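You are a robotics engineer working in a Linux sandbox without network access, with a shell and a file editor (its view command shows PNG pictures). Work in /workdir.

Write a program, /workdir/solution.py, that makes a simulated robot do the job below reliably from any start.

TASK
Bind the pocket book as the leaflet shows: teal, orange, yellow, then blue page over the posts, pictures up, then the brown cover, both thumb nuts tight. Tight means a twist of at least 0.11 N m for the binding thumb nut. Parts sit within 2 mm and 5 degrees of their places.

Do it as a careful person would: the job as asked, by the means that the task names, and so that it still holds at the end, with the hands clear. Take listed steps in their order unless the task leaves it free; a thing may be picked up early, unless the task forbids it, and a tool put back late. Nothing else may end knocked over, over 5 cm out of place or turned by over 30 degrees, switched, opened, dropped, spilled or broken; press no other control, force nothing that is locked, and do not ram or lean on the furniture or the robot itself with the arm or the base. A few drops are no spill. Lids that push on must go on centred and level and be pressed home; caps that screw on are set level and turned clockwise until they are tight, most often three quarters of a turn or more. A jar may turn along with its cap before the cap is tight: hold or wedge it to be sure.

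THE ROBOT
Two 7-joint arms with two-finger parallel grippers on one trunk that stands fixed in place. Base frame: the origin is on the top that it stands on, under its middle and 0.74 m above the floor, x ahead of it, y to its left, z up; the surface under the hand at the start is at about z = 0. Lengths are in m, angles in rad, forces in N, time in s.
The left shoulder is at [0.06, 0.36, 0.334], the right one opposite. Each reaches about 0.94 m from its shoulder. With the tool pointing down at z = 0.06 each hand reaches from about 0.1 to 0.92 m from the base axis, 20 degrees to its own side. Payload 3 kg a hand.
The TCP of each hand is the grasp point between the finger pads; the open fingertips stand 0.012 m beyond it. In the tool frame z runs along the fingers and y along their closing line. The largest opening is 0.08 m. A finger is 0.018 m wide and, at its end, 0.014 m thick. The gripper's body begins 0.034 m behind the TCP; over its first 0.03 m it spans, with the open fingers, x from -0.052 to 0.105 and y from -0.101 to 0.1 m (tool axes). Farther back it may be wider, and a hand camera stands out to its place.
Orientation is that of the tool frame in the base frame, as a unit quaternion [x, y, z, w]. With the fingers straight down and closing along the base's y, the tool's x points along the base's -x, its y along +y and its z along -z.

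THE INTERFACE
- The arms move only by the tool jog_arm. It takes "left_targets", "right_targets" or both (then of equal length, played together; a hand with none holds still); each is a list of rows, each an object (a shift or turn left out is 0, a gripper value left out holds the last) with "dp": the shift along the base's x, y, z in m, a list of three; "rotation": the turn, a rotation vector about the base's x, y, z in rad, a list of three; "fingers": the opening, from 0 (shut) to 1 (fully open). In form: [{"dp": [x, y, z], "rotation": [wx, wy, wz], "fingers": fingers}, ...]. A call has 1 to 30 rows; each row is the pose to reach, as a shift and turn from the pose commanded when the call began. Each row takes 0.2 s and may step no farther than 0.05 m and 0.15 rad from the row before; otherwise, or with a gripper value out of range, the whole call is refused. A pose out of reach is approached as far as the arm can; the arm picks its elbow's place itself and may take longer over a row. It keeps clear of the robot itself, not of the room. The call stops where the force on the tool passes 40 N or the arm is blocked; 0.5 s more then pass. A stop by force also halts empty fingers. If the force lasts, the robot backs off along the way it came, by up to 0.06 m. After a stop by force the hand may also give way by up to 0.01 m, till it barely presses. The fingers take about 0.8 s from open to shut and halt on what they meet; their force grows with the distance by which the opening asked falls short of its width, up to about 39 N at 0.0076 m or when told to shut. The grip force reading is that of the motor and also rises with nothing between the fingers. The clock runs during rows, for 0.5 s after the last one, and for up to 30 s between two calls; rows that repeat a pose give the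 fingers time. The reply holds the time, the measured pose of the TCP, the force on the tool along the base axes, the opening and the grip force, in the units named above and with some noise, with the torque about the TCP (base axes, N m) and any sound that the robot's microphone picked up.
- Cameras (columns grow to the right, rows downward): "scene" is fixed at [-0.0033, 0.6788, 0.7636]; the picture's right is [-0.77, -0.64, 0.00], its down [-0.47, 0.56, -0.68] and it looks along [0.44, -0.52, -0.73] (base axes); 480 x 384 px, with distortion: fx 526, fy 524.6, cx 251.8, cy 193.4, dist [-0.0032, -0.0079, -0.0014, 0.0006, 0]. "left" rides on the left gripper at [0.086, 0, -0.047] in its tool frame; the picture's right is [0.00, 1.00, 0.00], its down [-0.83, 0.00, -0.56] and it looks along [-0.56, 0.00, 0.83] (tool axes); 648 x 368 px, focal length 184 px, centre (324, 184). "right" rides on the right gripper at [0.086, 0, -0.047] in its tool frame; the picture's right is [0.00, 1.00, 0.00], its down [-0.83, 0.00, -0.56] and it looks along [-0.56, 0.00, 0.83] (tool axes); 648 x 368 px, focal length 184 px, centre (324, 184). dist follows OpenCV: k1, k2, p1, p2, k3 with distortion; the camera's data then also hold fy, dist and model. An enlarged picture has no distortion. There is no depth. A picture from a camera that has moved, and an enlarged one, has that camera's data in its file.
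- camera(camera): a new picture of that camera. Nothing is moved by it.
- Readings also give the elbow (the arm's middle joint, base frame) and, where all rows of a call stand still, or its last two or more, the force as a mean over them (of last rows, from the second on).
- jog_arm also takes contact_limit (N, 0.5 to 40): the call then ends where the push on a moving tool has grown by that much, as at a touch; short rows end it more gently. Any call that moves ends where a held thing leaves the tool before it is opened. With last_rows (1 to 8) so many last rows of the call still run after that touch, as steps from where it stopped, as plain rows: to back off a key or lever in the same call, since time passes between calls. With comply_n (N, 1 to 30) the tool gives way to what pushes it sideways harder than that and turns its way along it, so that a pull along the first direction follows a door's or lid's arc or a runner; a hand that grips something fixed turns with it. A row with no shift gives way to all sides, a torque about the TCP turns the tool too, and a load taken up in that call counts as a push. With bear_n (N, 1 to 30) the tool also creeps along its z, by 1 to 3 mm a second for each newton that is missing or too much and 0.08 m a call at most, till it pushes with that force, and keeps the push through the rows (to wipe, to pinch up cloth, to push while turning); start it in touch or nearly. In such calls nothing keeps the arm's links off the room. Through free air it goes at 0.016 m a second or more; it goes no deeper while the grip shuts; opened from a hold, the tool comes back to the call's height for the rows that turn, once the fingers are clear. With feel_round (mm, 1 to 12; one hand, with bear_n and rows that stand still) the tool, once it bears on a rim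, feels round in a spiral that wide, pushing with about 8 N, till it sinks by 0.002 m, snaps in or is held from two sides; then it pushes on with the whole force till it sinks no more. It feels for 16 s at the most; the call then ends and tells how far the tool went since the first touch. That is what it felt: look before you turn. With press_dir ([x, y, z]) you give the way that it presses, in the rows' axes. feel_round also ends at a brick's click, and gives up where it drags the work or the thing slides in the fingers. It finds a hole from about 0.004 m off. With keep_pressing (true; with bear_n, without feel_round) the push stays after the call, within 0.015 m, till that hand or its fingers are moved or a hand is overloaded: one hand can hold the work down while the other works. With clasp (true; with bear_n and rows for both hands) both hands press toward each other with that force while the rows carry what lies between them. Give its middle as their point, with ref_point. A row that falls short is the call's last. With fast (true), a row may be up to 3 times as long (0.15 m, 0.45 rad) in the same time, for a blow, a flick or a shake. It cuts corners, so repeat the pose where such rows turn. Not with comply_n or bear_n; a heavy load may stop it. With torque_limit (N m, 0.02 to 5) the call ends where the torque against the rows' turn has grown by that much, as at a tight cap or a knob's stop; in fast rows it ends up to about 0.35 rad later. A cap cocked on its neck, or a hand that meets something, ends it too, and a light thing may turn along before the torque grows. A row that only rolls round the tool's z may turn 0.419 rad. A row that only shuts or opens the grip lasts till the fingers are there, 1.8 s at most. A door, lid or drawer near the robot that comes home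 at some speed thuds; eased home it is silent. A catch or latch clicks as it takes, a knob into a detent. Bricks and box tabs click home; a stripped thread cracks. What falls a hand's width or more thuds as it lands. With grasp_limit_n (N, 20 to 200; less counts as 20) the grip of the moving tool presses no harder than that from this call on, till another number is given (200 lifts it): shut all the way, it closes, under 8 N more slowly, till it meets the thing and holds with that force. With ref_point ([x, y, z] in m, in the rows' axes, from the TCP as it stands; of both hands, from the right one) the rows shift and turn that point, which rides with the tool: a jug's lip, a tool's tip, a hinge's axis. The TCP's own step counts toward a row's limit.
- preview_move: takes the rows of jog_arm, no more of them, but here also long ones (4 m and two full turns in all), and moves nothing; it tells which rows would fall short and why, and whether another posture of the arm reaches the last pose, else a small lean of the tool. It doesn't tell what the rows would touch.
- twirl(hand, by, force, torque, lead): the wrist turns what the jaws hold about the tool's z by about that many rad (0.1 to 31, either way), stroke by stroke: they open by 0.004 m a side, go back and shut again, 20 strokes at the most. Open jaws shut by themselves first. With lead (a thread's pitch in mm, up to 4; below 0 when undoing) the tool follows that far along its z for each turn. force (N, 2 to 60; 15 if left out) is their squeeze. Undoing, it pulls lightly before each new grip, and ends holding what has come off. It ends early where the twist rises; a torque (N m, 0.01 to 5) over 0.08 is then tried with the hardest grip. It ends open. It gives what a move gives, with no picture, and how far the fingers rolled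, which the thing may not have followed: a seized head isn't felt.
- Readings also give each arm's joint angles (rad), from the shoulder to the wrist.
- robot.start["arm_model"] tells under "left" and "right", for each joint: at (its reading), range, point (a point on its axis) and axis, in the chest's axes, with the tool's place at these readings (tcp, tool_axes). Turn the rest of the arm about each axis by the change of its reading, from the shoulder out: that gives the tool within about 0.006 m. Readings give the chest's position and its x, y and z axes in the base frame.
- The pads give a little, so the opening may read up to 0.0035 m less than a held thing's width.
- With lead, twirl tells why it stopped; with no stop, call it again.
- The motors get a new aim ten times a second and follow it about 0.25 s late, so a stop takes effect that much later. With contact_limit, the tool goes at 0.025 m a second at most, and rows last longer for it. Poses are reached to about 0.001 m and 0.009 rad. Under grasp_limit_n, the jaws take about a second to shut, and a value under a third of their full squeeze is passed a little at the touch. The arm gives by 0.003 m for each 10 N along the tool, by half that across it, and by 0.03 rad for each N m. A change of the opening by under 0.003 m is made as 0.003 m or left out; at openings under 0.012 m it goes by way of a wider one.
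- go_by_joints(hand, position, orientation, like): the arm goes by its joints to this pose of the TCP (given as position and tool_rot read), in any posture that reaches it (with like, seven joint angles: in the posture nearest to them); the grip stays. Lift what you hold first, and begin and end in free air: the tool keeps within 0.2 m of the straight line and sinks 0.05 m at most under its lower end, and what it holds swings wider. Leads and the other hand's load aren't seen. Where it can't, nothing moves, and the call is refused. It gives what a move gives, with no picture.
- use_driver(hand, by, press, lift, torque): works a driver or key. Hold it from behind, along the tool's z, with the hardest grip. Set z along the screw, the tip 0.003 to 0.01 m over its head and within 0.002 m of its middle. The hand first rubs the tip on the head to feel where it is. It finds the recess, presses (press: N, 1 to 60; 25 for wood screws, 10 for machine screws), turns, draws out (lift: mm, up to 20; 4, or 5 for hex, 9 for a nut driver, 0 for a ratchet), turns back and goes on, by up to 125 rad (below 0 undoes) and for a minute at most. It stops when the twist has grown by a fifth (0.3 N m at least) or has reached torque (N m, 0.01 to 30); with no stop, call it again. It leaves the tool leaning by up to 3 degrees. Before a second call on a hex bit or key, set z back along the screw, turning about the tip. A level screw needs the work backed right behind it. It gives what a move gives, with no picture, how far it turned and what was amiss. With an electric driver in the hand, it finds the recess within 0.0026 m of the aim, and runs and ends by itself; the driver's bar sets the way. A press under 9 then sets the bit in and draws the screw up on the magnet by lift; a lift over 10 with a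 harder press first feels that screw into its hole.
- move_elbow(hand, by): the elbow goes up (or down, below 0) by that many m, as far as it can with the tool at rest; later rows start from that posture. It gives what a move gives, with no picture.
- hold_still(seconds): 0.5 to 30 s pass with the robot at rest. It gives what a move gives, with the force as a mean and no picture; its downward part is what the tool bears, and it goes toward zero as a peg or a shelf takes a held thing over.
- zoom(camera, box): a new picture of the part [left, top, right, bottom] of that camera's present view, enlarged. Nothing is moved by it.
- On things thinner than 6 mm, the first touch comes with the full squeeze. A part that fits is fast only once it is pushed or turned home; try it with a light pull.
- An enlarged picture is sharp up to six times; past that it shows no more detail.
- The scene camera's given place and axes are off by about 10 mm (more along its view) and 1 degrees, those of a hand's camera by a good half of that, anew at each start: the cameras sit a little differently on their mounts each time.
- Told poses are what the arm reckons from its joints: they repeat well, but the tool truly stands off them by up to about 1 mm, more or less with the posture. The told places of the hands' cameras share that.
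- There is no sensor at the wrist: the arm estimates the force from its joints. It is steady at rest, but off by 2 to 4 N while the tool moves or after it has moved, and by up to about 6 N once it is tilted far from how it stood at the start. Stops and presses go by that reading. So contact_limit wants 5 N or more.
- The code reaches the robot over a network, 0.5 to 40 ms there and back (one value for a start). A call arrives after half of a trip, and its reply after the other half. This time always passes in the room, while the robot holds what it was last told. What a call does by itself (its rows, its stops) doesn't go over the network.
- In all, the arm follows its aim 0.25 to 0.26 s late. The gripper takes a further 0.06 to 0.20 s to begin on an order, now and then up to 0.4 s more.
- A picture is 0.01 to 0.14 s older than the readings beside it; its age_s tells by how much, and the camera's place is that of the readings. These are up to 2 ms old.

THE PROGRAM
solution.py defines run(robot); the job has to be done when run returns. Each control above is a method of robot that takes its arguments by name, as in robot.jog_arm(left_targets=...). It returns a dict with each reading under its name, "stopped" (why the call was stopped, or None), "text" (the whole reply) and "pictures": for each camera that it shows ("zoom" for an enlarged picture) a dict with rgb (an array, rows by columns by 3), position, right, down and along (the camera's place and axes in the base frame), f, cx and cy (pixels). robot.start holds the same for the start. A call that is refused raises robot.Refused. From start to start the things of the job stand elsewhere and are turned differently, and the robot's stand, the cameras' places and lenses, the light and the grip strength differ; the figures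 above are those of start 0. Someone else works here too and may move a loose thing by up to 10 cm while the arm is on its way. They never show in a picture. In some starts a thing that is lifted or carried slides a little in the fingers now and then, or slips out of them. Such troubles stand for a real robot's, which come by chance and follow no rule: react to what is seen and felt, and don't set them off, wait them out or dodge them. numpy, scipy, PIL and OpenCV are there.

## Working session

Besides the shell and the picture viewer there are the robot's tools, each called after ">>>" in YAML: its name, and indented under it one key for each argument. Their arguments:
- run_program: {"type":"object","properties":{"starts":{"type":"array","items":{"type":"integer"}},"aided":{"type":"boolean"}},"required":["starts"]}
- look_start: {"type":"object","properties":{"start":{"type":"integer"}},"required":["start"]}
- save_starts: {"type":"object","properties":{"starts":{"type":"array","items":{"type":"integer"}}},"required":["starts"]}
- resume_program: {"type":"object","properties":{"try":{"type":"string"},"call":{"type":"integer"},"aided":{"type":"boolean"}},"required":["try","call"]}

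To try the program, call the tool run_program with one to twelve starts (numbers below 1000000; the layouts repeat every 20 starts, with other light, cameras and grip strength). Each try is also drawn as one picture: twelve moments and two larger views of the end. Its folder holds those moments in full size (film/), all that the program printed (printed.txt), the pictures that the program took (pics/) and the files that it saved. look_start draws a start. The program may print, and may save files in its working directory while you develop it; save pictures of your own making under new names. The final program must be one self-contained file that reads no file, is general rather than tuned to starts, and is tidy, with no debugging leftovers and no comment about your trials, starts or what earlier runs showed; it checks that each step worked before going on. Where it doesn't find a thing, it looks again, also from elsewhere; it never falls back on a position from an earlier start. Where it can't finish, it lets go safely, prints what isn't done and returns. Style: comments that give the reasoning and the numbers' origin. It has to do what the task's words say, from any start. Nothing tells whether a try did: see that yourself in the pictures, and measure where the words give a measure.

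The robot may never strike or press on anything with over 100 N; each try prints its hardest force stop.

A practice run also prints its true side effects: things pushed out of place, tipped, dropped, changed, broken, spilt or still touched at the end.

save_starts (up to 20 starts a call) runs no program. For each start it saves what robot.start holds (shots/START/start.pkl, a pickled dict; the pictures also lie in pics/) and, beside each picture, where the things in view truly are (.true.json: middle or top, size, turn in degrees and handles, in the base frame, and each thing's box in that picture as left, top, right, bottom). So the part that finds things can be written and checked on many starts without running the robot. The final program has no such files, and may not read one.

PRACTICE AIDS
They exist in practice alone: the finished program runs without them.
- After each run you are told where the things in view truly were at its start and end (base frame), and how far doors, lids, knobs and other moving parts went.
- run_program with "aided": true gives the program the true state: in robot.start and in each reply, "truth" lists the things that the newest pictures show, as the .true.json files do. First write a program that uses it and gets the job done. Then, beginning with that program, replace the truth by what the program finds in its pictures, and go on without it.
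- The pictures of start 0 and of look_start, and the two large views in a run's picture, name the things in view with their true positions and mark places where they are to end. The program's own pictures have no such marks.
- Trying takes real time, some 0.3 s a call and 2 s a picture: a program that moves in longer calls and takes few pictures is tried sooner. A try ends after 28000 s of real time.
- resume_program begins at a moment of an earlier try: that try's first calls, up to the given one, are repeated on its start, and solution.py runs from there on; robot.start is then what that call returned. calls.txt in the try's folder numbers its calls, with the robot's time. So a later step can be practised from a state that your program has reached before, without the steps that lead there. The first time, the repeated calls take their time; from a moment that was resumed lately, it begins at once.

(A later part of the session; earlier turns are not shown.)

```bash
cd /workdir; cat src/e_bench.py
```

```text
# ---------------------------------------------------------------- the bench

# A thing counts as seen where this share of its edges is borne out. Right fits
# reach 0.6 to 0.9; outlines laid anywhere else stay under about 0.4.
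SEEN = 0.5

# Where the cameras survey the bench from, in turn, and where an idle hand waits:
# all above the leaflet's top, and the waiting places beyond the other hand's work.
STATIONS = {"left": [(0.42, 0.10), (0.37, 0.20), (0.38, 0.02)],
            "right": [(0.38, -0.12), (0.36, 0.02), (0.40, -0.25)]}
STATION_HEIGHT = 0.41
RESTS = {"left": [tool((0.36, 0.50, 0.33), 0, 0.6), tool((0.40, 0.45, 0.40), 0, 0.3)],
         "right": [tool((0.50, -0.30, 0.40)), tool((0.45, -0.22, 0.40)), tool((0.42, -0.12, 0.36), 0.8)]}
# The bench stands in a corner, whose walls lie this far behind and to the right of the board's middle.
CORNER = np.array([0.40, -0.75])
# A moving hand keeps this far from the leaflet and the other hand.
BERTH = 15 * MM
# Leaned by this much, a hand's camera looks straight down.
CAMERA_DOWN = 0.6
# A nut that seems to lean by less stands upright: it can rest no nearer to upright than 0.3 rad.
UPRIGHT = 0.15


class Bench:
    """What is known of the things on the bench, and the ways to look at them
    and to move among them."""

    def __init__(self, robot):
        self.left, self.right = Hand(robot, "left"), Hand(robot, "right")
        self.board, self.leaflet = make_board(), None
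        self.bound, self.book = 0, make_book(0)   # how many layers are on the posts, and the whole stack
        self.posts = None                         # the posts' own pose: the layers have play on them
        self.home = None                          # the book's place on the mat
        self.sheets = {name: make_sheet(name) for name in ORDER}   # those still to be bound
        self.nuts, self.on_post = [], {}          # the nuts that lie about, and those on the posts

    def things(self, *but):
        every = [self.board, self.book, *self.sheets.values(), *self.nuts, *self.on_post.values()]
        return [thing for thing in every if thing.pose is not None and thing not in but]

    def ground(self, point, *but):
        """The height of the highest surface under a point."""
        heights = np.arange(0.06, 0, -MM / 2)
        line = np.column_stack([np.tile(point[:2], (len(heights), 1)), heights])
        return max(heights[thing.gap(line) <= 0].max(initial=0) for thing in self.things(*but))

    # ------------------------------------------------------------ moving

    def is_clear(self, hand, goal, opening, but=(), finger_room=MM, berth=BERTH):
        """Whether a hand at a pose keeps off the table, the things and the other hand."""
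        fingers, palm = make_fingers(opening).at(goal), hand.palm.at(goal)
        return (all(part.points[:, 2].min() > room and all(part.distance(t) > room for t in self.things(*but))
                    for part, room in [(fingers, finger_room), (palm, 3 * MM)])
                and self.is_roomy(hand, goal, fingers, berth))

    def is_roomy(self, hand, goal, fingers=None, berth=BERTH):
        """Whether it keeps well off the large obstacles, whose shapes are only roughly known."""
        other = self.right if hand is self.left else self.left
        large = [other.palm.at(other.pose), other.fingers.at(other.pose), self.leaflet]
        parts = [hand.palm.at(goal), fingers or hand.fingers.at(goal)]
        if self.home is not None:
            back, side = self.home[:2, 3] + CORNER
            # A ball of twine lies along the side wall.
            if any(part.points[:, 0].max() > back - 0.02 or part.points[:, 1].min() < side + 0.08 for part in parts):
                return False
        return all(part.distance(thing) > berth for part in parts for thing in large if thing)

    def spares_elbow(self, hand, rows):
        """Whether the elbow, some 0.09 m thick on each side, stays off the side wall.
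        Till the board is found, the wall may be as near as the robot's stand allows."""
        limit = -0.42 if self.home is None else self.home[1, 3] + CORNER[1] + 0.13
        path = hand.elbow_path(rows)[:, 1]
        if path.min() < min(limit, path[0] - 5 * MM): dev_note("   elbow would reach", round(path.min(), 3))  #DEV
        return path.min() > min(limit, path[0] - 5 * MM)

    def route(self, hand, goal):
        """The poses to pass on the way to a goal, high enough to clear the book's
        posts and nuts; None if there is no way."""
        parts = [hand.fingers, hand.palm]
        parts += [hand.load.at(hand.grip)] if hand.load else []
        ceiling = max([thing.points[:, 2].max() for thing in self.things(hand.load)], default=0) + 7 * MM

        def over(frame):
            lowest = min(carry(frame, part.points)[:, 2].min() for part in parts)
            return raised(frame, max(0, ceiling - lowest))

        start, end = over(hand.aim), over(goal)
        middle = (start + end)[:3, 3] / 2
        # Where the straight way passes too near the leaflet, the hand does its turning
        # nearer the robot or higher up; too near the shoulder, it does so farther out.
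        places = [middle + shift for shift in [(-0.05, 0, 0), (-0.1, 0, 0.05), (-0.05, 0, 0.2),
                                               (0.07, 0.03, 0), (0.14, 0.05, 0.1)]]
        places += [(x, -y * hand.sense, z) for x, y, z in [(0.3, 0.05, 0.2), (0.4, 0.1, 0.33), (0.46, 0.2, 0.42)]]
        detours = [[]] + [[pose(place - frame[:3, 3]) @ frame for frame in (start, end)] for place in places]
        for detour in detours:
            stops = [start, *detour, end]
            rows = [row for a, b in zip(stops, stops[1:]) for row in hand.way(a, b, 0.04)]
            if all(self.is_roomy(hand, row) for row in rows[:-1]):
                sag = max(over(row)[2, 3] - row[2, 3] for row in rows)
                stops = [raised(stop, sag) for stop in stops]
                stops = [stop for stop in stops if not any(np.allclose(stop, p) for p in (hand.aim, goal))]
                if self.spares_elbow(hand, hand.rows([*stops, goal])) and hand.can_pass(*stops, goal):
                    return [*stops, goal]
        return None

    def visit(self, hand, goals, **options):
        """Go to the first of some poses that there is a way to. False if there is none."""
        for goal in islice(goals, 12):
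            if np.linalg.norm((goal - hand.aim)[:3, 3]) > 0.15:
                hand.raise_elbow(0.6)
            stops = self.route(hand, goal) or hand.raise_elbow(0.2) and self.route(hand, goal)
            if stops:
                hand.go(*stops, **options)
                return True
            dev_note("   no way to", hand.side, p6(goal))  #DEV
        return False

    def travel(self, hand, goal, **options):
        if not self.visit(hand, [goal], **options):
            raise Setback(f"there is no clear way for the {hand.side} hand")

    def rest(self, hand):
        """Take a hand out of the other's way. The places after the first serve as stages on the way to it."""
        for _ in RESTS[hand.side]:
            if np.abs(hand.aim - RESTS[hand.side][0]).max() < 0.02:
                return
            if not self.visit(hand, RESTS[hand.side]):
                raise Setback(f"the {hand.side} hand has no clear way to its rest")
            hand.raise_elbow(0.3)

    def viewpoints(self, hand, point, distance, tilts, cost):
        """Poses from which a hand's camera can look at a point, in the order of a cost."""
        poses = [hand.camera_to(point, distance, yaw, tilt)
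                 for yaw in np.radians(np.arange(0, 360, 30)) for tilt in tilts]
        return (goal for goal in sorted(poses, key=cost)
                if hand.reaches(goal) and self.is_clear(hand, goal, hand.FULL_OPENING, finger_room=12 * MM))

    def look_round(self, hand, thing, distance, count, margin):
        """Close views of a thing from directions at least 25 degrees apart."""
        views = []
        while len(views) < count:
            goals = (goal for back in (0, 0.05, 0.1)
                     for goal in self.viewpoints(hand, thing.place, distance + back, (0, 0.3, CAMERA_DOWN),
                                                 lambda goal: len(hand.way(hand.aim, goal, 1)))
                     if all((goal @ hand.mount)[:3, 2] @ view.told[:3, 2] < 0.9 for view in views))
            if not self.visit(hand, goals, opening=hand.FULL_OPENING):
                break
            views.append(hand.look(thing, margin=margin))
        if not views:
            raise Setback(f"the {hand.side} hand can't get a close look at the {thing.name}")
        return views

    # ------------------------------------------------------------ finding

    def overview(self, hand):
        """The bench from above: two enlarged halves and the whole picture."""
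        goals = [hand.camera_to((x, y, 0), STATION_HEIGHT, 0, CAMERA_DOWN)
                 for x, y in np.roll(STATIONS[hand.side], -hand.surveys, 0)]
        hand.surveys += 1
        if not self.visit(hand, (goal for goal in goals if self.is_roomy(hand, goal)), opening=hand.FULL_OPENING):
            raise Setback(f"the {hand.side} hand can't get over the bench")
        size = hand.lens.rgb.shape[1::-1] * 2
        views = [hand.picture(np.multiply(box, size))
                 for box in [(0.02, 0.12, 0.6, 0.7), (0.4, 0.12, 0.98, 0.7), (0, 0, 1, 1)]]
        if hand.wood is None:
            # Most of such a picture is the bare table.
            hand.wood = np.median([np.median(tones(view.rgb)[..., 1:], (0, 1)) for view in views[:2]], 0)
        return views

    def spot(self, thing, chart, views):
        """Find the board, the book or a sheet in an overview, lying about flat."""
        name = ["back", *ORDER][self.bound] if thing is self.book else thing.name
        shape = thing.blocks[0]
        places = chart.search(name, shape, 2)
        dev_note("spot", thing.name, [round(float(p[0]), 2) for p in places])  #DEV
        thing.pose = None
        if places[0][0] < 0.5:
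            return False
        nearest = [min(views[:2], key=lambda view: abs(view.project(places[0][1][:3, 3])[0] - view.rgb.shape[1] / 2)[0])]
        top = shape.middle[2] + shape.half[2]
        rest = {self.board: 0, self.book: MAT_TOP * MM}.get(thing, RAIL_TOP * MM)
        guesses = [guess for score, place in places if score > places[0][0] - 0.1
                   for guess in sheet_guesses(along_sight(place, nearest[0], rest + top), top / MM)]
        best_fit(thing, guesses, FLAT, nearest, 4 * MM, [])
        return True

    def spot_nuts(self, views):
        """Note the loose nuts that an overview shows. Gives all places worth a close
        look, the likeliest first; what is printed on the pages and the leaflet can look much like brass."""
        chart = Chart(views, level((0.35, -0.05, 15 * MM)), (0.7, 1.1), 1.5 * MM)
        self.nuts, found = [], []
        for score, place in chart.search("nut", make_nut().blocks[0], 80):
            point = place[:3, 3]
            sight = [point[None], views[0].frame[:3, 3]]
            if score < 0.4 or any(nut.hides(*sight)[0] for nut in self.on_post.values()):
                continue
            printed = any(thing.hides(*sight)[0] or thing.gap(point) < 12 * MM for thing in self.things(self.board))
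            printed = printed or bool(self.leaflet and self.leaflet.hides(*sight)[0])
            floor = self.ground(along_sight(place, views[0], self.ground(point))[:3, 3])
            nut = make_nut().at(raised(along_sight(place, views[0], floor + 11 * MM), -11 * MM))
            found.append((score - printed, nut))
        found.sort(key=lambda entry: -entry[0])
        self.nuts = [nut for score, nut in found[:len(POSTS) - len(self.on_post)] if score > 0.6]
        dev_note("nuts", [(round(float(s), 2), np.round(n.place, 3).tolist()) for s, n in found[:4]])  #DEV
        return [nut for _, nut in found[:4]]

    def survey(self):
        """Find the board, the book, the leaflet and all loose things, and
        calibrate the left camera on the way."""
        hand = self.left
        views = self.overview(hand)
        chart = Chart(views, level((0.35, 0.1, 21 * MM)), (0.6, 1.2))
        if not (self.spot(self.board, chart, views) and self.spot(self.book, chart, views)):
            raise Setback("the back cover on its mat isn't to be seen")
        self.leaflet = find_leaflet(Chart(views[2:], level(self.board.place + (0.26, 0, 0)), (0.3, 1.0), 4 * MM))
        self.calibrate(hand, views[:2])
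        # The rails lie unevenly, and the back cover is laid out the same way round as they are.
        if self.board.pose[:3, 0] @ self.book.pose[:3, 0] < 0:
            self.board.pose = self.board.pose @ level((0, 0, 0), np.pi)
        chart = Chart(views, level((0.35, 0.1, 21 * MM)), (0.6, 1.2))
        for sheet in self.sheets.values():
            self.spot(sheet, chart, views)
        self.spot_nuts(views)

    def calibrate(self, hand, far_views=(), also=()):
        """Learn how a hand's camera really sits: only with the right mount do the
        mat and the book come out at one place from all sides. Four views are taken
        as differently turned and leaned as the arm allows, and one from each pose in also."""
        middle = hand.bearing(self.book.place) + 0.3 * hand.sense

        def views_like(yaw, tilt):
            return self.viewpoints(hand, self.book.place, 0.17, (0.3, 0.5, 0.7), lambda goal: (
                abs(hand.heading(goal) - middle - yaw) + abs(np.pi - lean_of(goal) - tilt)))

        choices = [views_like(*wanted) for wanted in [(-1.1, 0.3), (-0.4, 0.7), (0.4, 0.3), (1.1, 0.7)]]
        views = [hand.look(self.book, margin=30 * MM) for goals in choices + [[goal] for goal in also]
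                 if self.visit(hand, goals, opening=hand.FULL_OPENING)]
        if len(views) < 3:
            raise Setback(f"the {hand.side} hand can't get enough close looks at the book")
        things, slacks = [self.board, self.book], [FLAT, FLAT]
        heights = [thing.place[2] for thing in things] if hand is self.right else [0, MAT_TOP * MM]
        for reach in (12 * MM, 5 * MM, 2 * MM):
            for thing, height in zip(things, heights):
                thing.pose = level((*thing.place[:2], height), yaw_of(thing.pose))
            fit(things, slacks, views + list(far_views) * (reach < 3 * MM), reach, calibrate=True)
            if reach < 10 * MM:
                # From afar it is hard to tell on which side the posts are.
                best_fit(self.book, [self.book.pose @ level((0, 0, 0), yaw) for yaw in (0, np.pi)],
                         FLAT, views, MM, [])
        scores = [support(self.book, [view]) for view in views]
        dev_note("calibrated", hand.side, p6(hand.correction), np.round(scores, 2), self.book, self.board)  #DEV
        if min(scores) < SEEN:
            hand.correction = np.eye(4)
            raise Setback(f"the {hand.side} camera's views of the book don't agree")
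        self.track_posts(views)
        # The book's place is the middle of the mat. The two arms measure a little differently.
        self.home = level((*self.board.place[:2], self.book.place[2]), yaw_of(self.board.pose))
        if abs(self.home[2, 3] - MAT_TOP * MM) > 3 * MM:
            self.home[2, 3] = MAT_TOP * MM

    def track(self, thing, views, slack, reach):
        """Refit a thing that should be about where it was. False, and no change, if it isn't."""
        twin, others = thing.at(thing.pose), self.things(thing, self.board)
        fit([twin], [slack], views, reach, others)
        score = support(twin, views, others)
        dev_note("track", round(score, 2), "moved", p6(inverse(thing.pose) @ twin.pose), twin)  #DEV
        if score >= SEEN:
            thing.pose = twin.pose
        return score >= SEEN

    def track_posts(self, views):
        posts = Thing("posts", post_blocks(stack_height(self.bound))).at(self.book.pose)
        fit([posts], [np.array([0.3 * MM, 0.3 * MM, 0.1 * MM, 1e-3, 1e-3, 0.005])], views, 0.6 * MM,
            self.things(self.book, self.board))
        self.posts = level(posts.place, yaw_of(posts.pose))
        dev_note("posts", p6(inverse(self.book.pose) @ self.posts), p6(self.posts))  #DEV

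    def shift_book(self, frame):
        """Note that the book, with the nuts on it, is at a new pose."""
        change = frame @ inverse(self.book.pose)
        self.book.pose, self.posts = frame, change @ self.posts
        for nut in self.on_post.values():
            nut.pose = change @ nut.pose

    def track_book(self, views, reach=2 * MM):
        """One view hardly tells a thing's height, so a book on the mat starts from the mat's."""
        twin = self.book.at(level(self.book.place, yaw_of(self.book.pose)))
        if abs(twin.place[2] - self.home[2, 3]) < 3 * MM:
            twin.place[2] = self.home[2, 3]
        others = self.things(self.book, self.board)
        fit([twin], [FLAT], views, reach, others)
        score = support(twin, views, others)
        dev_note("book", round(score, 2), "moved", p6(inverse(self.book.pose) @ twin.pose), twin)  #DEV
        if score >= SEEN:
            self.shift_book(twin.pose)
        return score >= SEEN

    def find_book(self, hand):
        """Measure the book from close by; if it isn't where it was, look for it from above."""
        views = self.look_round(hand, self.book, 0.16, 2, 15 * MM)
        if not self.track_book(views, 5 * MM):
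            before, far = self.book.pose, self.overview(hand)
            found = self.spot(self.book, Chart(far, level((0.35, 0.1, 30 * MM)), (0.6, 1.2)), far)
            guess, self.book.pose = self.book.pose, before
            if not found:
                raise Setback("the book isn't to be seen")
            self.shift_book(guess)
            views = self.look_round(hand, self.book, 0.16, 2, 15 * MM)
            twin = self.book.at(guess)
            guesses = [raised(guess, drop * MM) @ level((0, 0, 0), yaw) for drop in (0, -10, -19) for yaw in (0, np.pi)]
            if best_fit(twin, guesses, LOOSE, views, 6 * MM, self.things(self.book, self.board)) < SEEN:
                raise Setback("the book can't be made out")
            self.shift_book(twin.pose)
        self.track_posts(views)

    def find_sheet(self, sheet):
        """Look for a sheet that has dropped or been moved, and check on the others."""
        hand = self.left
        views = self.overview(hand)
        chart = Chart(views, level((0.35, 0.1, 21 * MM)), (0.6, 1.2))
        if not self.spot(sheet, chart, views):
            raise Setback(f"the {sheet.name} sheet isn't to be seen")
        for other in self.sheets.values():
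            # One that it has fallen on is partly hidden, and is taken to be where it was.
            if other is not sheet and (other.pose is None or other.distance(sheet) > 5 * MM
                                       and support(other, views[:2], [sheet], MM) < SEEN):
                self.spot(other, chart, views)
        self.spot_nuts(views)
        views = self.look_round(hand, sheet, 0.18, 2, 25 * MM)
        chart = Chart(views[:1], level(sheet.place + THICKNESS[sheet.name] * MM * UP), (0.22, 0.22))
        guesses = [guess for _, place in chart.search(sheet.name, sheet.blocks[0], 2)
                   for guess in sheet_guesses(place, THICKNESS[sheet.name], leaning=True)]
        score = best_fit(sheet, guesses, LOOSE, views, 6 * MM, [])
        dev_note("found", round(score, 2), sheet)  #DEV
        if score < SEEN:
            raise Setback(f"the {sheet.name} sheet can't be made out")
        for other in self.sheets.values():
            if other is not sheet and other.pose is not None:
                self.track(other, views, FLAT, 2 * MM)

    def find_nut(self, hint=None):
        """A loose nut, measured from close by. A hint says where one was last seen."""
        hand = self.right
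        for nut in [hint] if hint else self.spot_nuts(self.overview(hand)):
            views = self.look_round(hand, nut, 0.14, 2, 22 * MM)
            chart = Chart(views[:1], level(nut.place + 9 * MM * UP), (0.08, 0.08), MM)
            middle = chart.search("nut", nut.blocks[0], 1)[0][1][:3, 3]
            twin = nut.at(nut.pose)
            score = best_fit(twin, nut_guesses(middle), np.array([0.008, 0.008, 0.008, 0.4, 0.4, 0.01]),
                             views, 3 * MM, [], enough=0.76)
            dev_note("found", round(score, 2), twin)  #DEV
            if score > 0.6 and all(np.linalg.norm(twin.place - n.place) > 15 * MM for n in self.on_post.values()):
                floor = self.ground(twin.place, *self.nuts)
                if lean_of(twin.pose) < UPRIGHT and abs(twin.place[2] - floor) < 2.5 * MM:
                    twin.pose = level((*twin.place[:2], floor))
                self.nuts = [twin] + [n for n in self.nuts if n is not nut and np.linalg.norm(n.place - twin.place) > 0.02]
                return twin
        raise Setback("no loose nut is to be seen")
```

```bash
cd /workdir; sed -n 1,340p src/f_job.py
```

```text
# ---------------------------------------------------------------- the job

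Grip = namedtuple("Grip", "pose width opening")   # the pose is the tool's, in the thing's frame
HOVER = 40 * MM          # the last look before a grasp is taken from this far above it
FINGERTIP = (9, 12)      # mm from the TCP to a fingertip's corner, across and along the tool
# Near the table the hand can lean from camera low to camera high by this much.
TILTS = (-0.4, 0.8)

PITCH = 0.8 * MM / (2 * np.pi)   # the thread's travel per rad: an M5 post
# The wrist's headings, from the bearing of the post, between which a long stroke
# runs clockwise; both are 0.5 rad short of the joint's stops.
STROKE = (2.85, -1.45)
# Beside the other hand there is room for a sixth of a turn: two of the twelve facets of a nut's rim.
SHORT_STROKE = np.pi / 3
NUT_OPENING = 34 * MM
HANDY = np.array([0.36, -0.08, 0])   # where the right hand can turn and lean most freely
# Two pads on the facets of a 22 mm rim bear about 0.01 N m for each newton of squeeze
# before they slip. With 26 N that is over twice the 0.11 N m asked, and strips no thread.
LIGHT, TWISTING, FIRM = 20, 26, 36

# The right hand moves the book by its middle, between the nuts, with one pad on two tabs.
BOOK_GRIPS = [Grip(tool((0, -4 * MM, 15 * MM), yaw), 60 * MM, 78 * MM) for yaw in (0, np.pi)]
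# While one nut is tightened the left hand, leaning well away, pinches the book's other end.
# The teal tab lies low enough to go over; the blue one leaves only the corner beyond it.
BOOK_HOLDS = [tool((61 * MM, 0, 24.8 * MM), 0, 0.9), tool((-57 * MM, 0, 23 * MM), np.pi, 0.9)]


def cheapest_first(options):
    """The second entries of some pairs, in the order of the first."""
    return [option for _, option in sorted(options, key=lambda pair: pair[0])]


def push_poses(axes, length, yaw, tilt):
    """The tool's poses before and after pushing a frame's origin along its x. The shut
    fingertips reach down to that point and begin 6 mm short of it."""
    tips = make_fingers(0).at(tool((0, 0, 0), yaw, tilt)).points
    front = tips[tips[:, 2] < tips[:, 2].min() + 4 * MM, 0].max()
    return [axes @ tool((x - front, 0, -tips[:, 2].min()), yaw, tilt) for x in (-6 * MM, length)]


class Binder(Bench):
    """The left hand threads the sheets and holds the book; the right hand fits the nuts."""

    def __init__(self, robot):
        super().__init__(robot)
        self.failed = []     # tool poses at which a grasp has gone wrong
        self.tight = set()   # the posts whose nuts are tight

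    # ------------------------------------------------------------ taking and putting down

    def can_take(self, hand, thing, grip, strained=True):
        """Whether there is room and reach for a grip. Strained, half the berth will do, since the hand feels its way."""
        goal, berth = thing.pose @ grip.pose, BERTH / 2 if strained else BERTH
        if any(np.linalg.norm((goal - other)[:3, 3]) < 6 * MM and np.linalg.norm(turn_of(inverse(other) @ goal)) < 0.4
               for other in self.failed):
            return False
        return (all(self.is_clear(hand, raised(goal, up * MM), grip.opening, berth=berth) for up in (0, 6, 15, 28))
                and self.is_clear(hand, goal, grip.width, [thing], berth=berth)
                and hand.reaches(goal, strained) and hand.reaches(raised(goal, HOVER), strained))

    def pick(self, hand, thing, grips, slack, squeeze):
        """Take a thing with the first grip there is room for. It is looked at from
        above and again between the open fingers, since it may be moved at any time."""
        for _ in range(10):
            grip = next((grip for strained in (False, True) for grip in grips(thing)
                         if self.can_take(hand, thing, grip, strained)), None)
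            if grip is None and self.failed:
                self.failed = []
                continue
            if grip is None:
                raise Cramped(f"there is no room for the fingers at the {thing.name}")
            goal = thing.pose @ grip.pose
            if not (self.visit(hand, [raised(goal, HOVER)], opening=grip.opening) and hand.can_pass(goal)):
                self.failed.append(goal)
                continue
            if not self.track(thing, [hand.look(thing, margin=15 * MM)], slack, 5 * MM):
                raise Setback(f"the {thing.name} isn't where it was")
            planned, goal = goal, thing.pose @ grip.pose
            change = np.linalg.norm((goal - planned)[:2, 3])
            if change < 1.2 * MM or change < 4 * MM and self.can_take(hand, thing, grip):
                break
        else:
            raise Cramped(f"no grip on the {thing.name} can be reached")
        dev_note("grip", p6(grip.pose), round(grip.opening, 4), "at", p6(goal))  #DEV
        self.failed.append(goal)   # till the step has worked
        # A grip that only just gets over a sheet's edge is taken on down to what the sheet
        # lies on. If that is another sheet, the fingers could pass its edge and take it too.
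        deeper = 0
        if thing.name != "nut" and carry(grip.pose, make_fingers(grip.width).hull)[:, 2].min() > 0:
            stacked = any(thing.distance(other) < 3 * MM for other in self.things(thing, self.board))
            deeper = (0.5 if stacked else 3) * MM
        hand.feel(raised(goal, 15 * MM), step=0.02)
        if hand.stopped or not hand.feel(raised(goal, -deeper), step=(2 if deeper else 5) * MM):
            if hand.pose[2, 3] > goal[2, 3] + (1 if deeper else 2.5) * MM:
                raise Setback(f"a finger met something beside the {thing.name}")
            hand.move(raised(hand.aim, 0.4 * MM), pressing=True)
        before = thing.place.copy()
        if not self.track(thing, [hand.look(thing)], slack, 2 * MM) or np.linalg.norm(thing.place - before) > 3 * MM:
            raise Setback(f"the {thing.name} has moved")
        hand.grasp(grip.width, squeeze)
        held = inverse(hand.pose) @ thing.pose
        held[1, 3] = inverse(grip.pose)[1, 3]   # shutting has centred it
        hand.load, hand.grip, hand.source = thing, held, hand.pose
        return grip

    def measure_load(self, hand, slack):
        """See how the thing lies in the fingers, since it may slide there."""
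        thing = hand.load
        view = hand.look(thing, margin=12 * MM)
        if not self.track(thing, [view], slack, 3 * MM):
            guesses = [hand.pose @ pose((x * MM, 0, z * MM), (0, pitch, 0)) @ hand.grip
                       for x in (0, -7, 7) for z in (0, 6) for pitch in (0, -0.25, 0.25)]
            if best_fit(thing, guesses, slack * 3, [view], 4 * MM, [], enough=0.75) < SEEN:
                thing.pose = hand.pose @ hand.grip
                raise Setback(f"the {thing.name} can't be made out in the fingers")
        hand.grip = inverse(hand.pose) @ thing.pose

    def release(self, hand):
        """Open the fingers a little and rise clear."""
        hand.load = None
        hand.set_fingers(min(hand.opening + 12 * MM, hand.FULL_OPENING))
        hand.go(raised(hand.aim, HOVER))

    def put_down(self, hand, goals):
        """Set the held thing down at the first of some tool poses that there is a way to."""
        if not self.visit(hand, (raised(goal, 12 * MM) for goal in goals), step=0.03):
            raise Setback(f"there is no place to put the {hand.load.name} down")
        hand.feel(raised(hand.aim, -12 * MM), step=3 * MM)
        self.release(hand)

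    def push(self, thing, ways, hands):
        """Push a thing with the shut fingertips, in the first of some ways that there is room for."""
        for (start, end), hand in product(ways, hands):
            if (all(self.is_clear(hand, raised(start, up * MM), 0, (), 0.7 * MM) for up in (0, 15))
                    and all(self.is_clear(hand, row, 0, [thing], 0.7 * MM) for row in hand.way(start, end, 12 * MM))
                    and all(hand.reaches(goal) for goal in (start, end, raised(start, HOVER), raised(end, HOVER)))
                    and self.visit(hand, [raised(start, 20 * MM)], opening=0)):
                dev_note("push", hand.side, p6(start), p6(end))  #DEV
                if hand.feel(start):
                    hand.feel(end)
                hand.move(pose(4 * MM * unit((start - end)[:3, 3])) @ hand.aim)
                return hand.go(raised(hand.aim, HOVER))

    def withdraw(self, hand):
        """After a setback: put down what is still held, and get the hand clear."""
        holding = hand.load and hand.opening > 10 * MM
        try:
            if holding and hand.load.name == "nut":
                self.put_down(hand, self.standing_poses(hand.load))
            elif holding:
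                self.put_down(hand, [raised(hand.source, 3 * MM)])   # it may have slid down by that much
        except Setback:
            if hand.load and hand.opening > 10 * MM:
                hand.feel(raised(hand.aim, 20 * MM - hand.aim[2, 3]))
        hand.load = None
        if hand.shut:
            hand.set_fingers(min(hand.opening + 8 * MM, hand.FULL_OPENING))
        if hand.aim[2, 3] < 0.09:
            hand.move(raised(hand.aim, HOVER), step=0.02)

    def persist(self, hand, step, tries):
        """Do a step, and after a setback again, telling it that it has to look anew."""
        for attempt in range(tries):
            try:
                step(attempt > 0)
                return self.failed.clear()
            except (Setback, hand.robot.Refused) as setback:
                print(f"Setback: {setback}")
                dev_note("SETBACK", setback)  #DEV
                self.withdraw(hand)
        raise Setback(f"{tries} tries failed")

    # ------------------------------------------------------------ pages and cover

    def seat(self, height=0.0):
        """The next layer's pose on the book, or so much above it."""
        return raised(self.posts, stack_height(self.bound) * MM + height)

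    def release_height(self, held):
        """How far above its seat a sheet is let go: the fingertips, which reach
        below it, stay just over the layer beneath."""
        return max(1.5 * MM, 1.2 * MM - carry(inverse(held), make_fingers(0).hull)[:, 2].min())

    def sheet_grips(self, sheet):
        """Grips on a sheet's long edges that also serve at the book, the best first."""
        options = []
        for (depth, cost), tilt, along, yaw in product([(3, 0), (1, 2), (-1.3, 4)], (0, 0.2, 0.45, 0.6, 0.75),
                                                       range(-49, 50, 7), (0, np.pi)):
            # The pad is 18 mm wide: it goes wholly on the tab or wholly off it.
            from_tab = abs(along - TABS.get(sheet.name, 1000))
            if 3 < from_tab < 22:
                continue
            tab = 8 * (from_tab <= 3)
            height = FINGERTIP[0] * np.sin(tilt) + FINGERTIP[1] * np.cos(tilt) - depth
            relative = tool(np.array([along, -tab / 2, height]) * MM, yaw, tilt)
            # A leaned hand looks straight down at the sheet, but holds a shallow grip by a corner only.
            cost += abs(along) / 20 + 3 * abs(tilt - (CAMERA_DOWN if depth == 3 else 0)) + tab / 40 + yaw / 10
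            options += [(cost + (9 - room) / 5, Grip(relative, (SHEET[1] + tab) * MM, (SHEET[1] + tab + 2 * room) * MM))
                        for room in (7, 4, 2.5)]
        for grip in cheapest_first(options):
            if self.is_clear(self.left, sheet.pose @ grip.pose, grip.opening):
                goal = self.seat(self.release_height(inverse(grip.pose))) @ grip.pose
                if (self.left.reaches(goal) and self.left.reaches(raised(goal, HOVER))
                        and self.is_clear(self.left, goal, grip.width + 4 * MM, [sheet], 0.5 * MM)):
                    yield grip

    def holes(self, sheet):
        """How far a sheet's holes are from their seats: the larger miss sideways, and both heights."""
        holes = np.pad(POSTS, ((0, 0), (0, 1))) * MM
        miss = carry(inverse(self.seat()) @ sheet.pose, holes) - holes
        return np.linalg.norm(miss[:, :2], axis=1).max(), miss[:, 2]

    def thread(self, sheet):
        """Carry the held sheet to the book and let it go low down on the posts."""
        hand = self.left
        # Pinched by its long edges, a sheet can slide and pitch, but not turn otherwise.
        slack = np.array([3 * MM, MM, 2 * MM, 0.02, 0.1, 0.02])
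        tips = (POST_TOP - stack_height(self.bound)) * MM
        side = np.sign((inverse(self.posts) @ sheet.pose)[1, 3])

        def holding(height, x=0, y=0):
            return self.seat(height) @ pose((x, y, 0)) @ inverse(hand.grip)

        for _ in range(3):
            # From above the book the sheet hides it, so the book is checked on from beside it.
            # That view is good to a millimetre only; what was measured from above is better.
            self.travel(hand, holding(tips + 11 * MM, 0, side * 0.068), step=0.03)
            before = self.book.pose
            if not self.track_book([hand.look(self.book)]):
                raise Setback("the book has moved")
            if np.linalg.norm((self.book.points - self.book.at(before).points)[:, :2], axis=1).max() < 1.5 * MM:
                self.shift_book(before)
            self.travel(hand, holding(tips + 11 * MM), step=0.03)
            self.measure_load(hand, slack)
            low = holding(self.release_height(hand.grip))
            if not (hand.reaches(low, True) and self.is_clear(hand, low, hand.opening + 4 * MM, [sheet], 0.5 * MM)):
                raise Setback(f"the {sheet.name} sheet has slid too far in the fingers")
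            hand.go(holding(tips + 3 * MM))
            # The chamfers catch a hole from 1.1 mm off; a small circling on the way over them adds 0.5 mm.
            hand.feel(*[holding(tips + (1 - 0.35 * k) * MM, 0.7 * MM * np.cos(2.4 * k), 0.7 * MM * np.sin(2.4 * k))
                        for k in range(8)], holding(tips - 3 * MM), pressing=True)
            # A hole that has caught on a tip isn't felt: the sheet just pitches in the fingers.
            self.measure_load(hand, slack)
            dev_note("over tips", self.holes(sheet)[0] * 1000, self.holes(sheet)[1] * 1000, "tips", tips, hand.stopped)  #DEV
            if self.holes(sheet)[1].max() < tips - 1.2 * MM:
                any(hand.feel(holding(self.release_height(hand.grip)), step=3 * MM) for _ in range(3))
                self.measure_load(hand, slack)
                miss, heights = self.holes(sheet)
                dev_note("threading", round(miss * 1000, 2), heights * 1000, "tips", tips, hand.stopped)  #DEV
                if miss < 2.5 * MM and heights.max() < min(tips - 2.5 * MM, self.release_height(hand.grip) + 3 * MM):
                    return self.release(hand)
            hand.go(raised(hand.aim, tips + 11 * MM - self.holes(sheet)[1].min()), step=0.01)
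        raise Setback(f"the {sheet.name} sheet doesn't go over the posts")

    def sheet_pushes(self, sheet):
        """A dropped sheet may lie too close to its neighbours for the fingers, or lean on
        them. Pushed lengthwise, first one end gets clear of them; pushed once more, it
        lies across the board's edge, where it can't lean sideways."""
        options = []
        for sense, length, across, (yaw, tilt), depth in product(
                (1, -1), (42, 25), (0, 10, -10, 20, -20), [(0, 0), (0, 0.3), (0, 0.55), (np.pi, 0), (np.pi, -0.3)], (4, 1.5)):
            end = carry(sheet.pose, np.array([-sense * SHEET[0] / 2, across, THICKNESS[sheet.name]]) * MM)
            axes = level(end - depth * MM * UP, np.arctan2(*(sense * sheet.pose[1::-1, 0])))
            shift = axes[:3, 0] * length * MM
            # Best is about 0.085 m out of the row, on the side away from the robot.
            out = (sheet.place + shift - self.board.place)[0]
            cost = abs(abs(out) - 0.085) / 0.01 + 2 * (out < 0) + abs(across) / 10 + abs(tilt) + (4 - depth) / 4
            if not (self.leaflet and sheet.at(pose(shift) @ sheet.pose).distance(self.leaflet) < 10 * MM):
                options.append((cost, push_poses(axes, length * MM, yaw, tilt)))
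        return cheapest_first(options)

    def is_seated(self, sheet):
        miss, heights = self.holes(sheet)
        dev_note("seated?", round(miss * 1000, 2), heights * 1000, round(lean_of(sheet.pose), 3))  #DEV
        return miss < 2 * MM and np.abs(heights).max() < 1.5 * MM and lean_of(sheet.pose) < 0.04

    def bind(self, name, anew):
        """Put the next page or the cover on the posts."""
        hand, sheet = self.left, self.sheets[name]
        if anew or sheet.pose is None:
            self.rest(self.right)
            self.find_sheet(sheet)
            if not self.is_seated(sheet):
                self.find_book(hand)
        if not self.is_seated(sheet):
            if lean_of(sheet.pose) > np.pi / 2:
                raise Setback(f"the {name} sheet lies face down")
            try:
                self.pick(hand, sheet, self.sheet_grips, FLAT, 25)
            except Cramped:
                # The right hand helps out where the left one would have to work too near its own shoulder.
                self.rest(hand)
                self.push(sheet, self.sheet_pushes(sheet), (hand, self.right))
                raise
            self.thread(sheet)
            sheet.pose = self.seat()
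        views = [hand.look(sheet, self.book)]
        if not (self.track(sheet, views, FLAT * (1, 1, 2, 4, 4, 1), 2.5 * MM) and self.is_seated(sheet)):
            raise Setback(f"the {name} sheet doesn't lie on the book")
        del self.sheets[name]
        self.bound += 1
        self.book = make_book(self.bound).at(self.posts)
        self.track_book(views, MM)
        self.track_posts(views)

    # ------------------------------------------------------------ getting a nut onto its post

    def post_foot(self, post):
        """The point of a post that is level with the cover's top."""
        return carry(self.posts, np.array([*POSTS[post], stack_height(self.bound)]) * MM)

    def nut_grips(self, nut):
        """Grips across a nut's rim, the best first. Only one along its axis can
        screw it on; with any other it is first stood upright somewhere."""
        nut.pose = (level(nut.place) if lean_of(nut.pose) < UPRIGHT else
                    level(nut.place, np.arctan2(*nut.pose[1::-1, 2])) @ pose(turn=(0, lean_of(nut.pose), 0)))
        options = []
        for spin, pitch, depth in product(np.radians(np.arange(0, 360, 15)), np.arange(-15, 16) / 5, (3, 1)):
            # The fingertips pass the middle of the rim, 9 mm up the nut, by depth.
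            relative = tool((0, 0, 9 * MM), spin, pitch) @ pose((0, 0, (depth - FINGERTIP[1]) * MM))
            goal = nut.pose @ relative
            lean, roll = np.pi - lean_of(goal), abs(goal[2, 1])
            if lean < 0.9 and roll < 0.35:
                cost = (10 * abs(pitch - np.clip(pitch, *TILTS)) + 4 * (pitch != 0) + lean + 2 * roll + (3 - depth) / 2
                        + abs(self.right.heading(goal) - self.right.heading(self.right.aim)) / 5)
                options += [(cost + (9 - room) / 5, Grip(relative, NUT_WIDTH * MM, (NUT_WIDTH + 2 * room) * MM))
                            for room in (8, 4)]
        return cheapest_first(options)

    def is_open(self, point, nut):
        """Whether a nut at a place would stand level, on the board or the table, with room round it."""
        room = Thing("room", [cylinder((0, 0), 60, (1, 40))]).at(level((*point[:2], self.ground(point, nut))))
        return (room.place[2] < (BOARD_TOP + 2) * MM
                and all(room.distance(thing) > 0 for thing in self.things(nut))
                and all(abs(self.ground(edge, nut) - room.place[2]) < MM for edge in room.points[:40:5])
                and self.is_roomy(self.right, tool(room.place + (0.03, 0, 18 * MM), self.right.bearing(point))))

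    def nut_pushes(self, nut):
```

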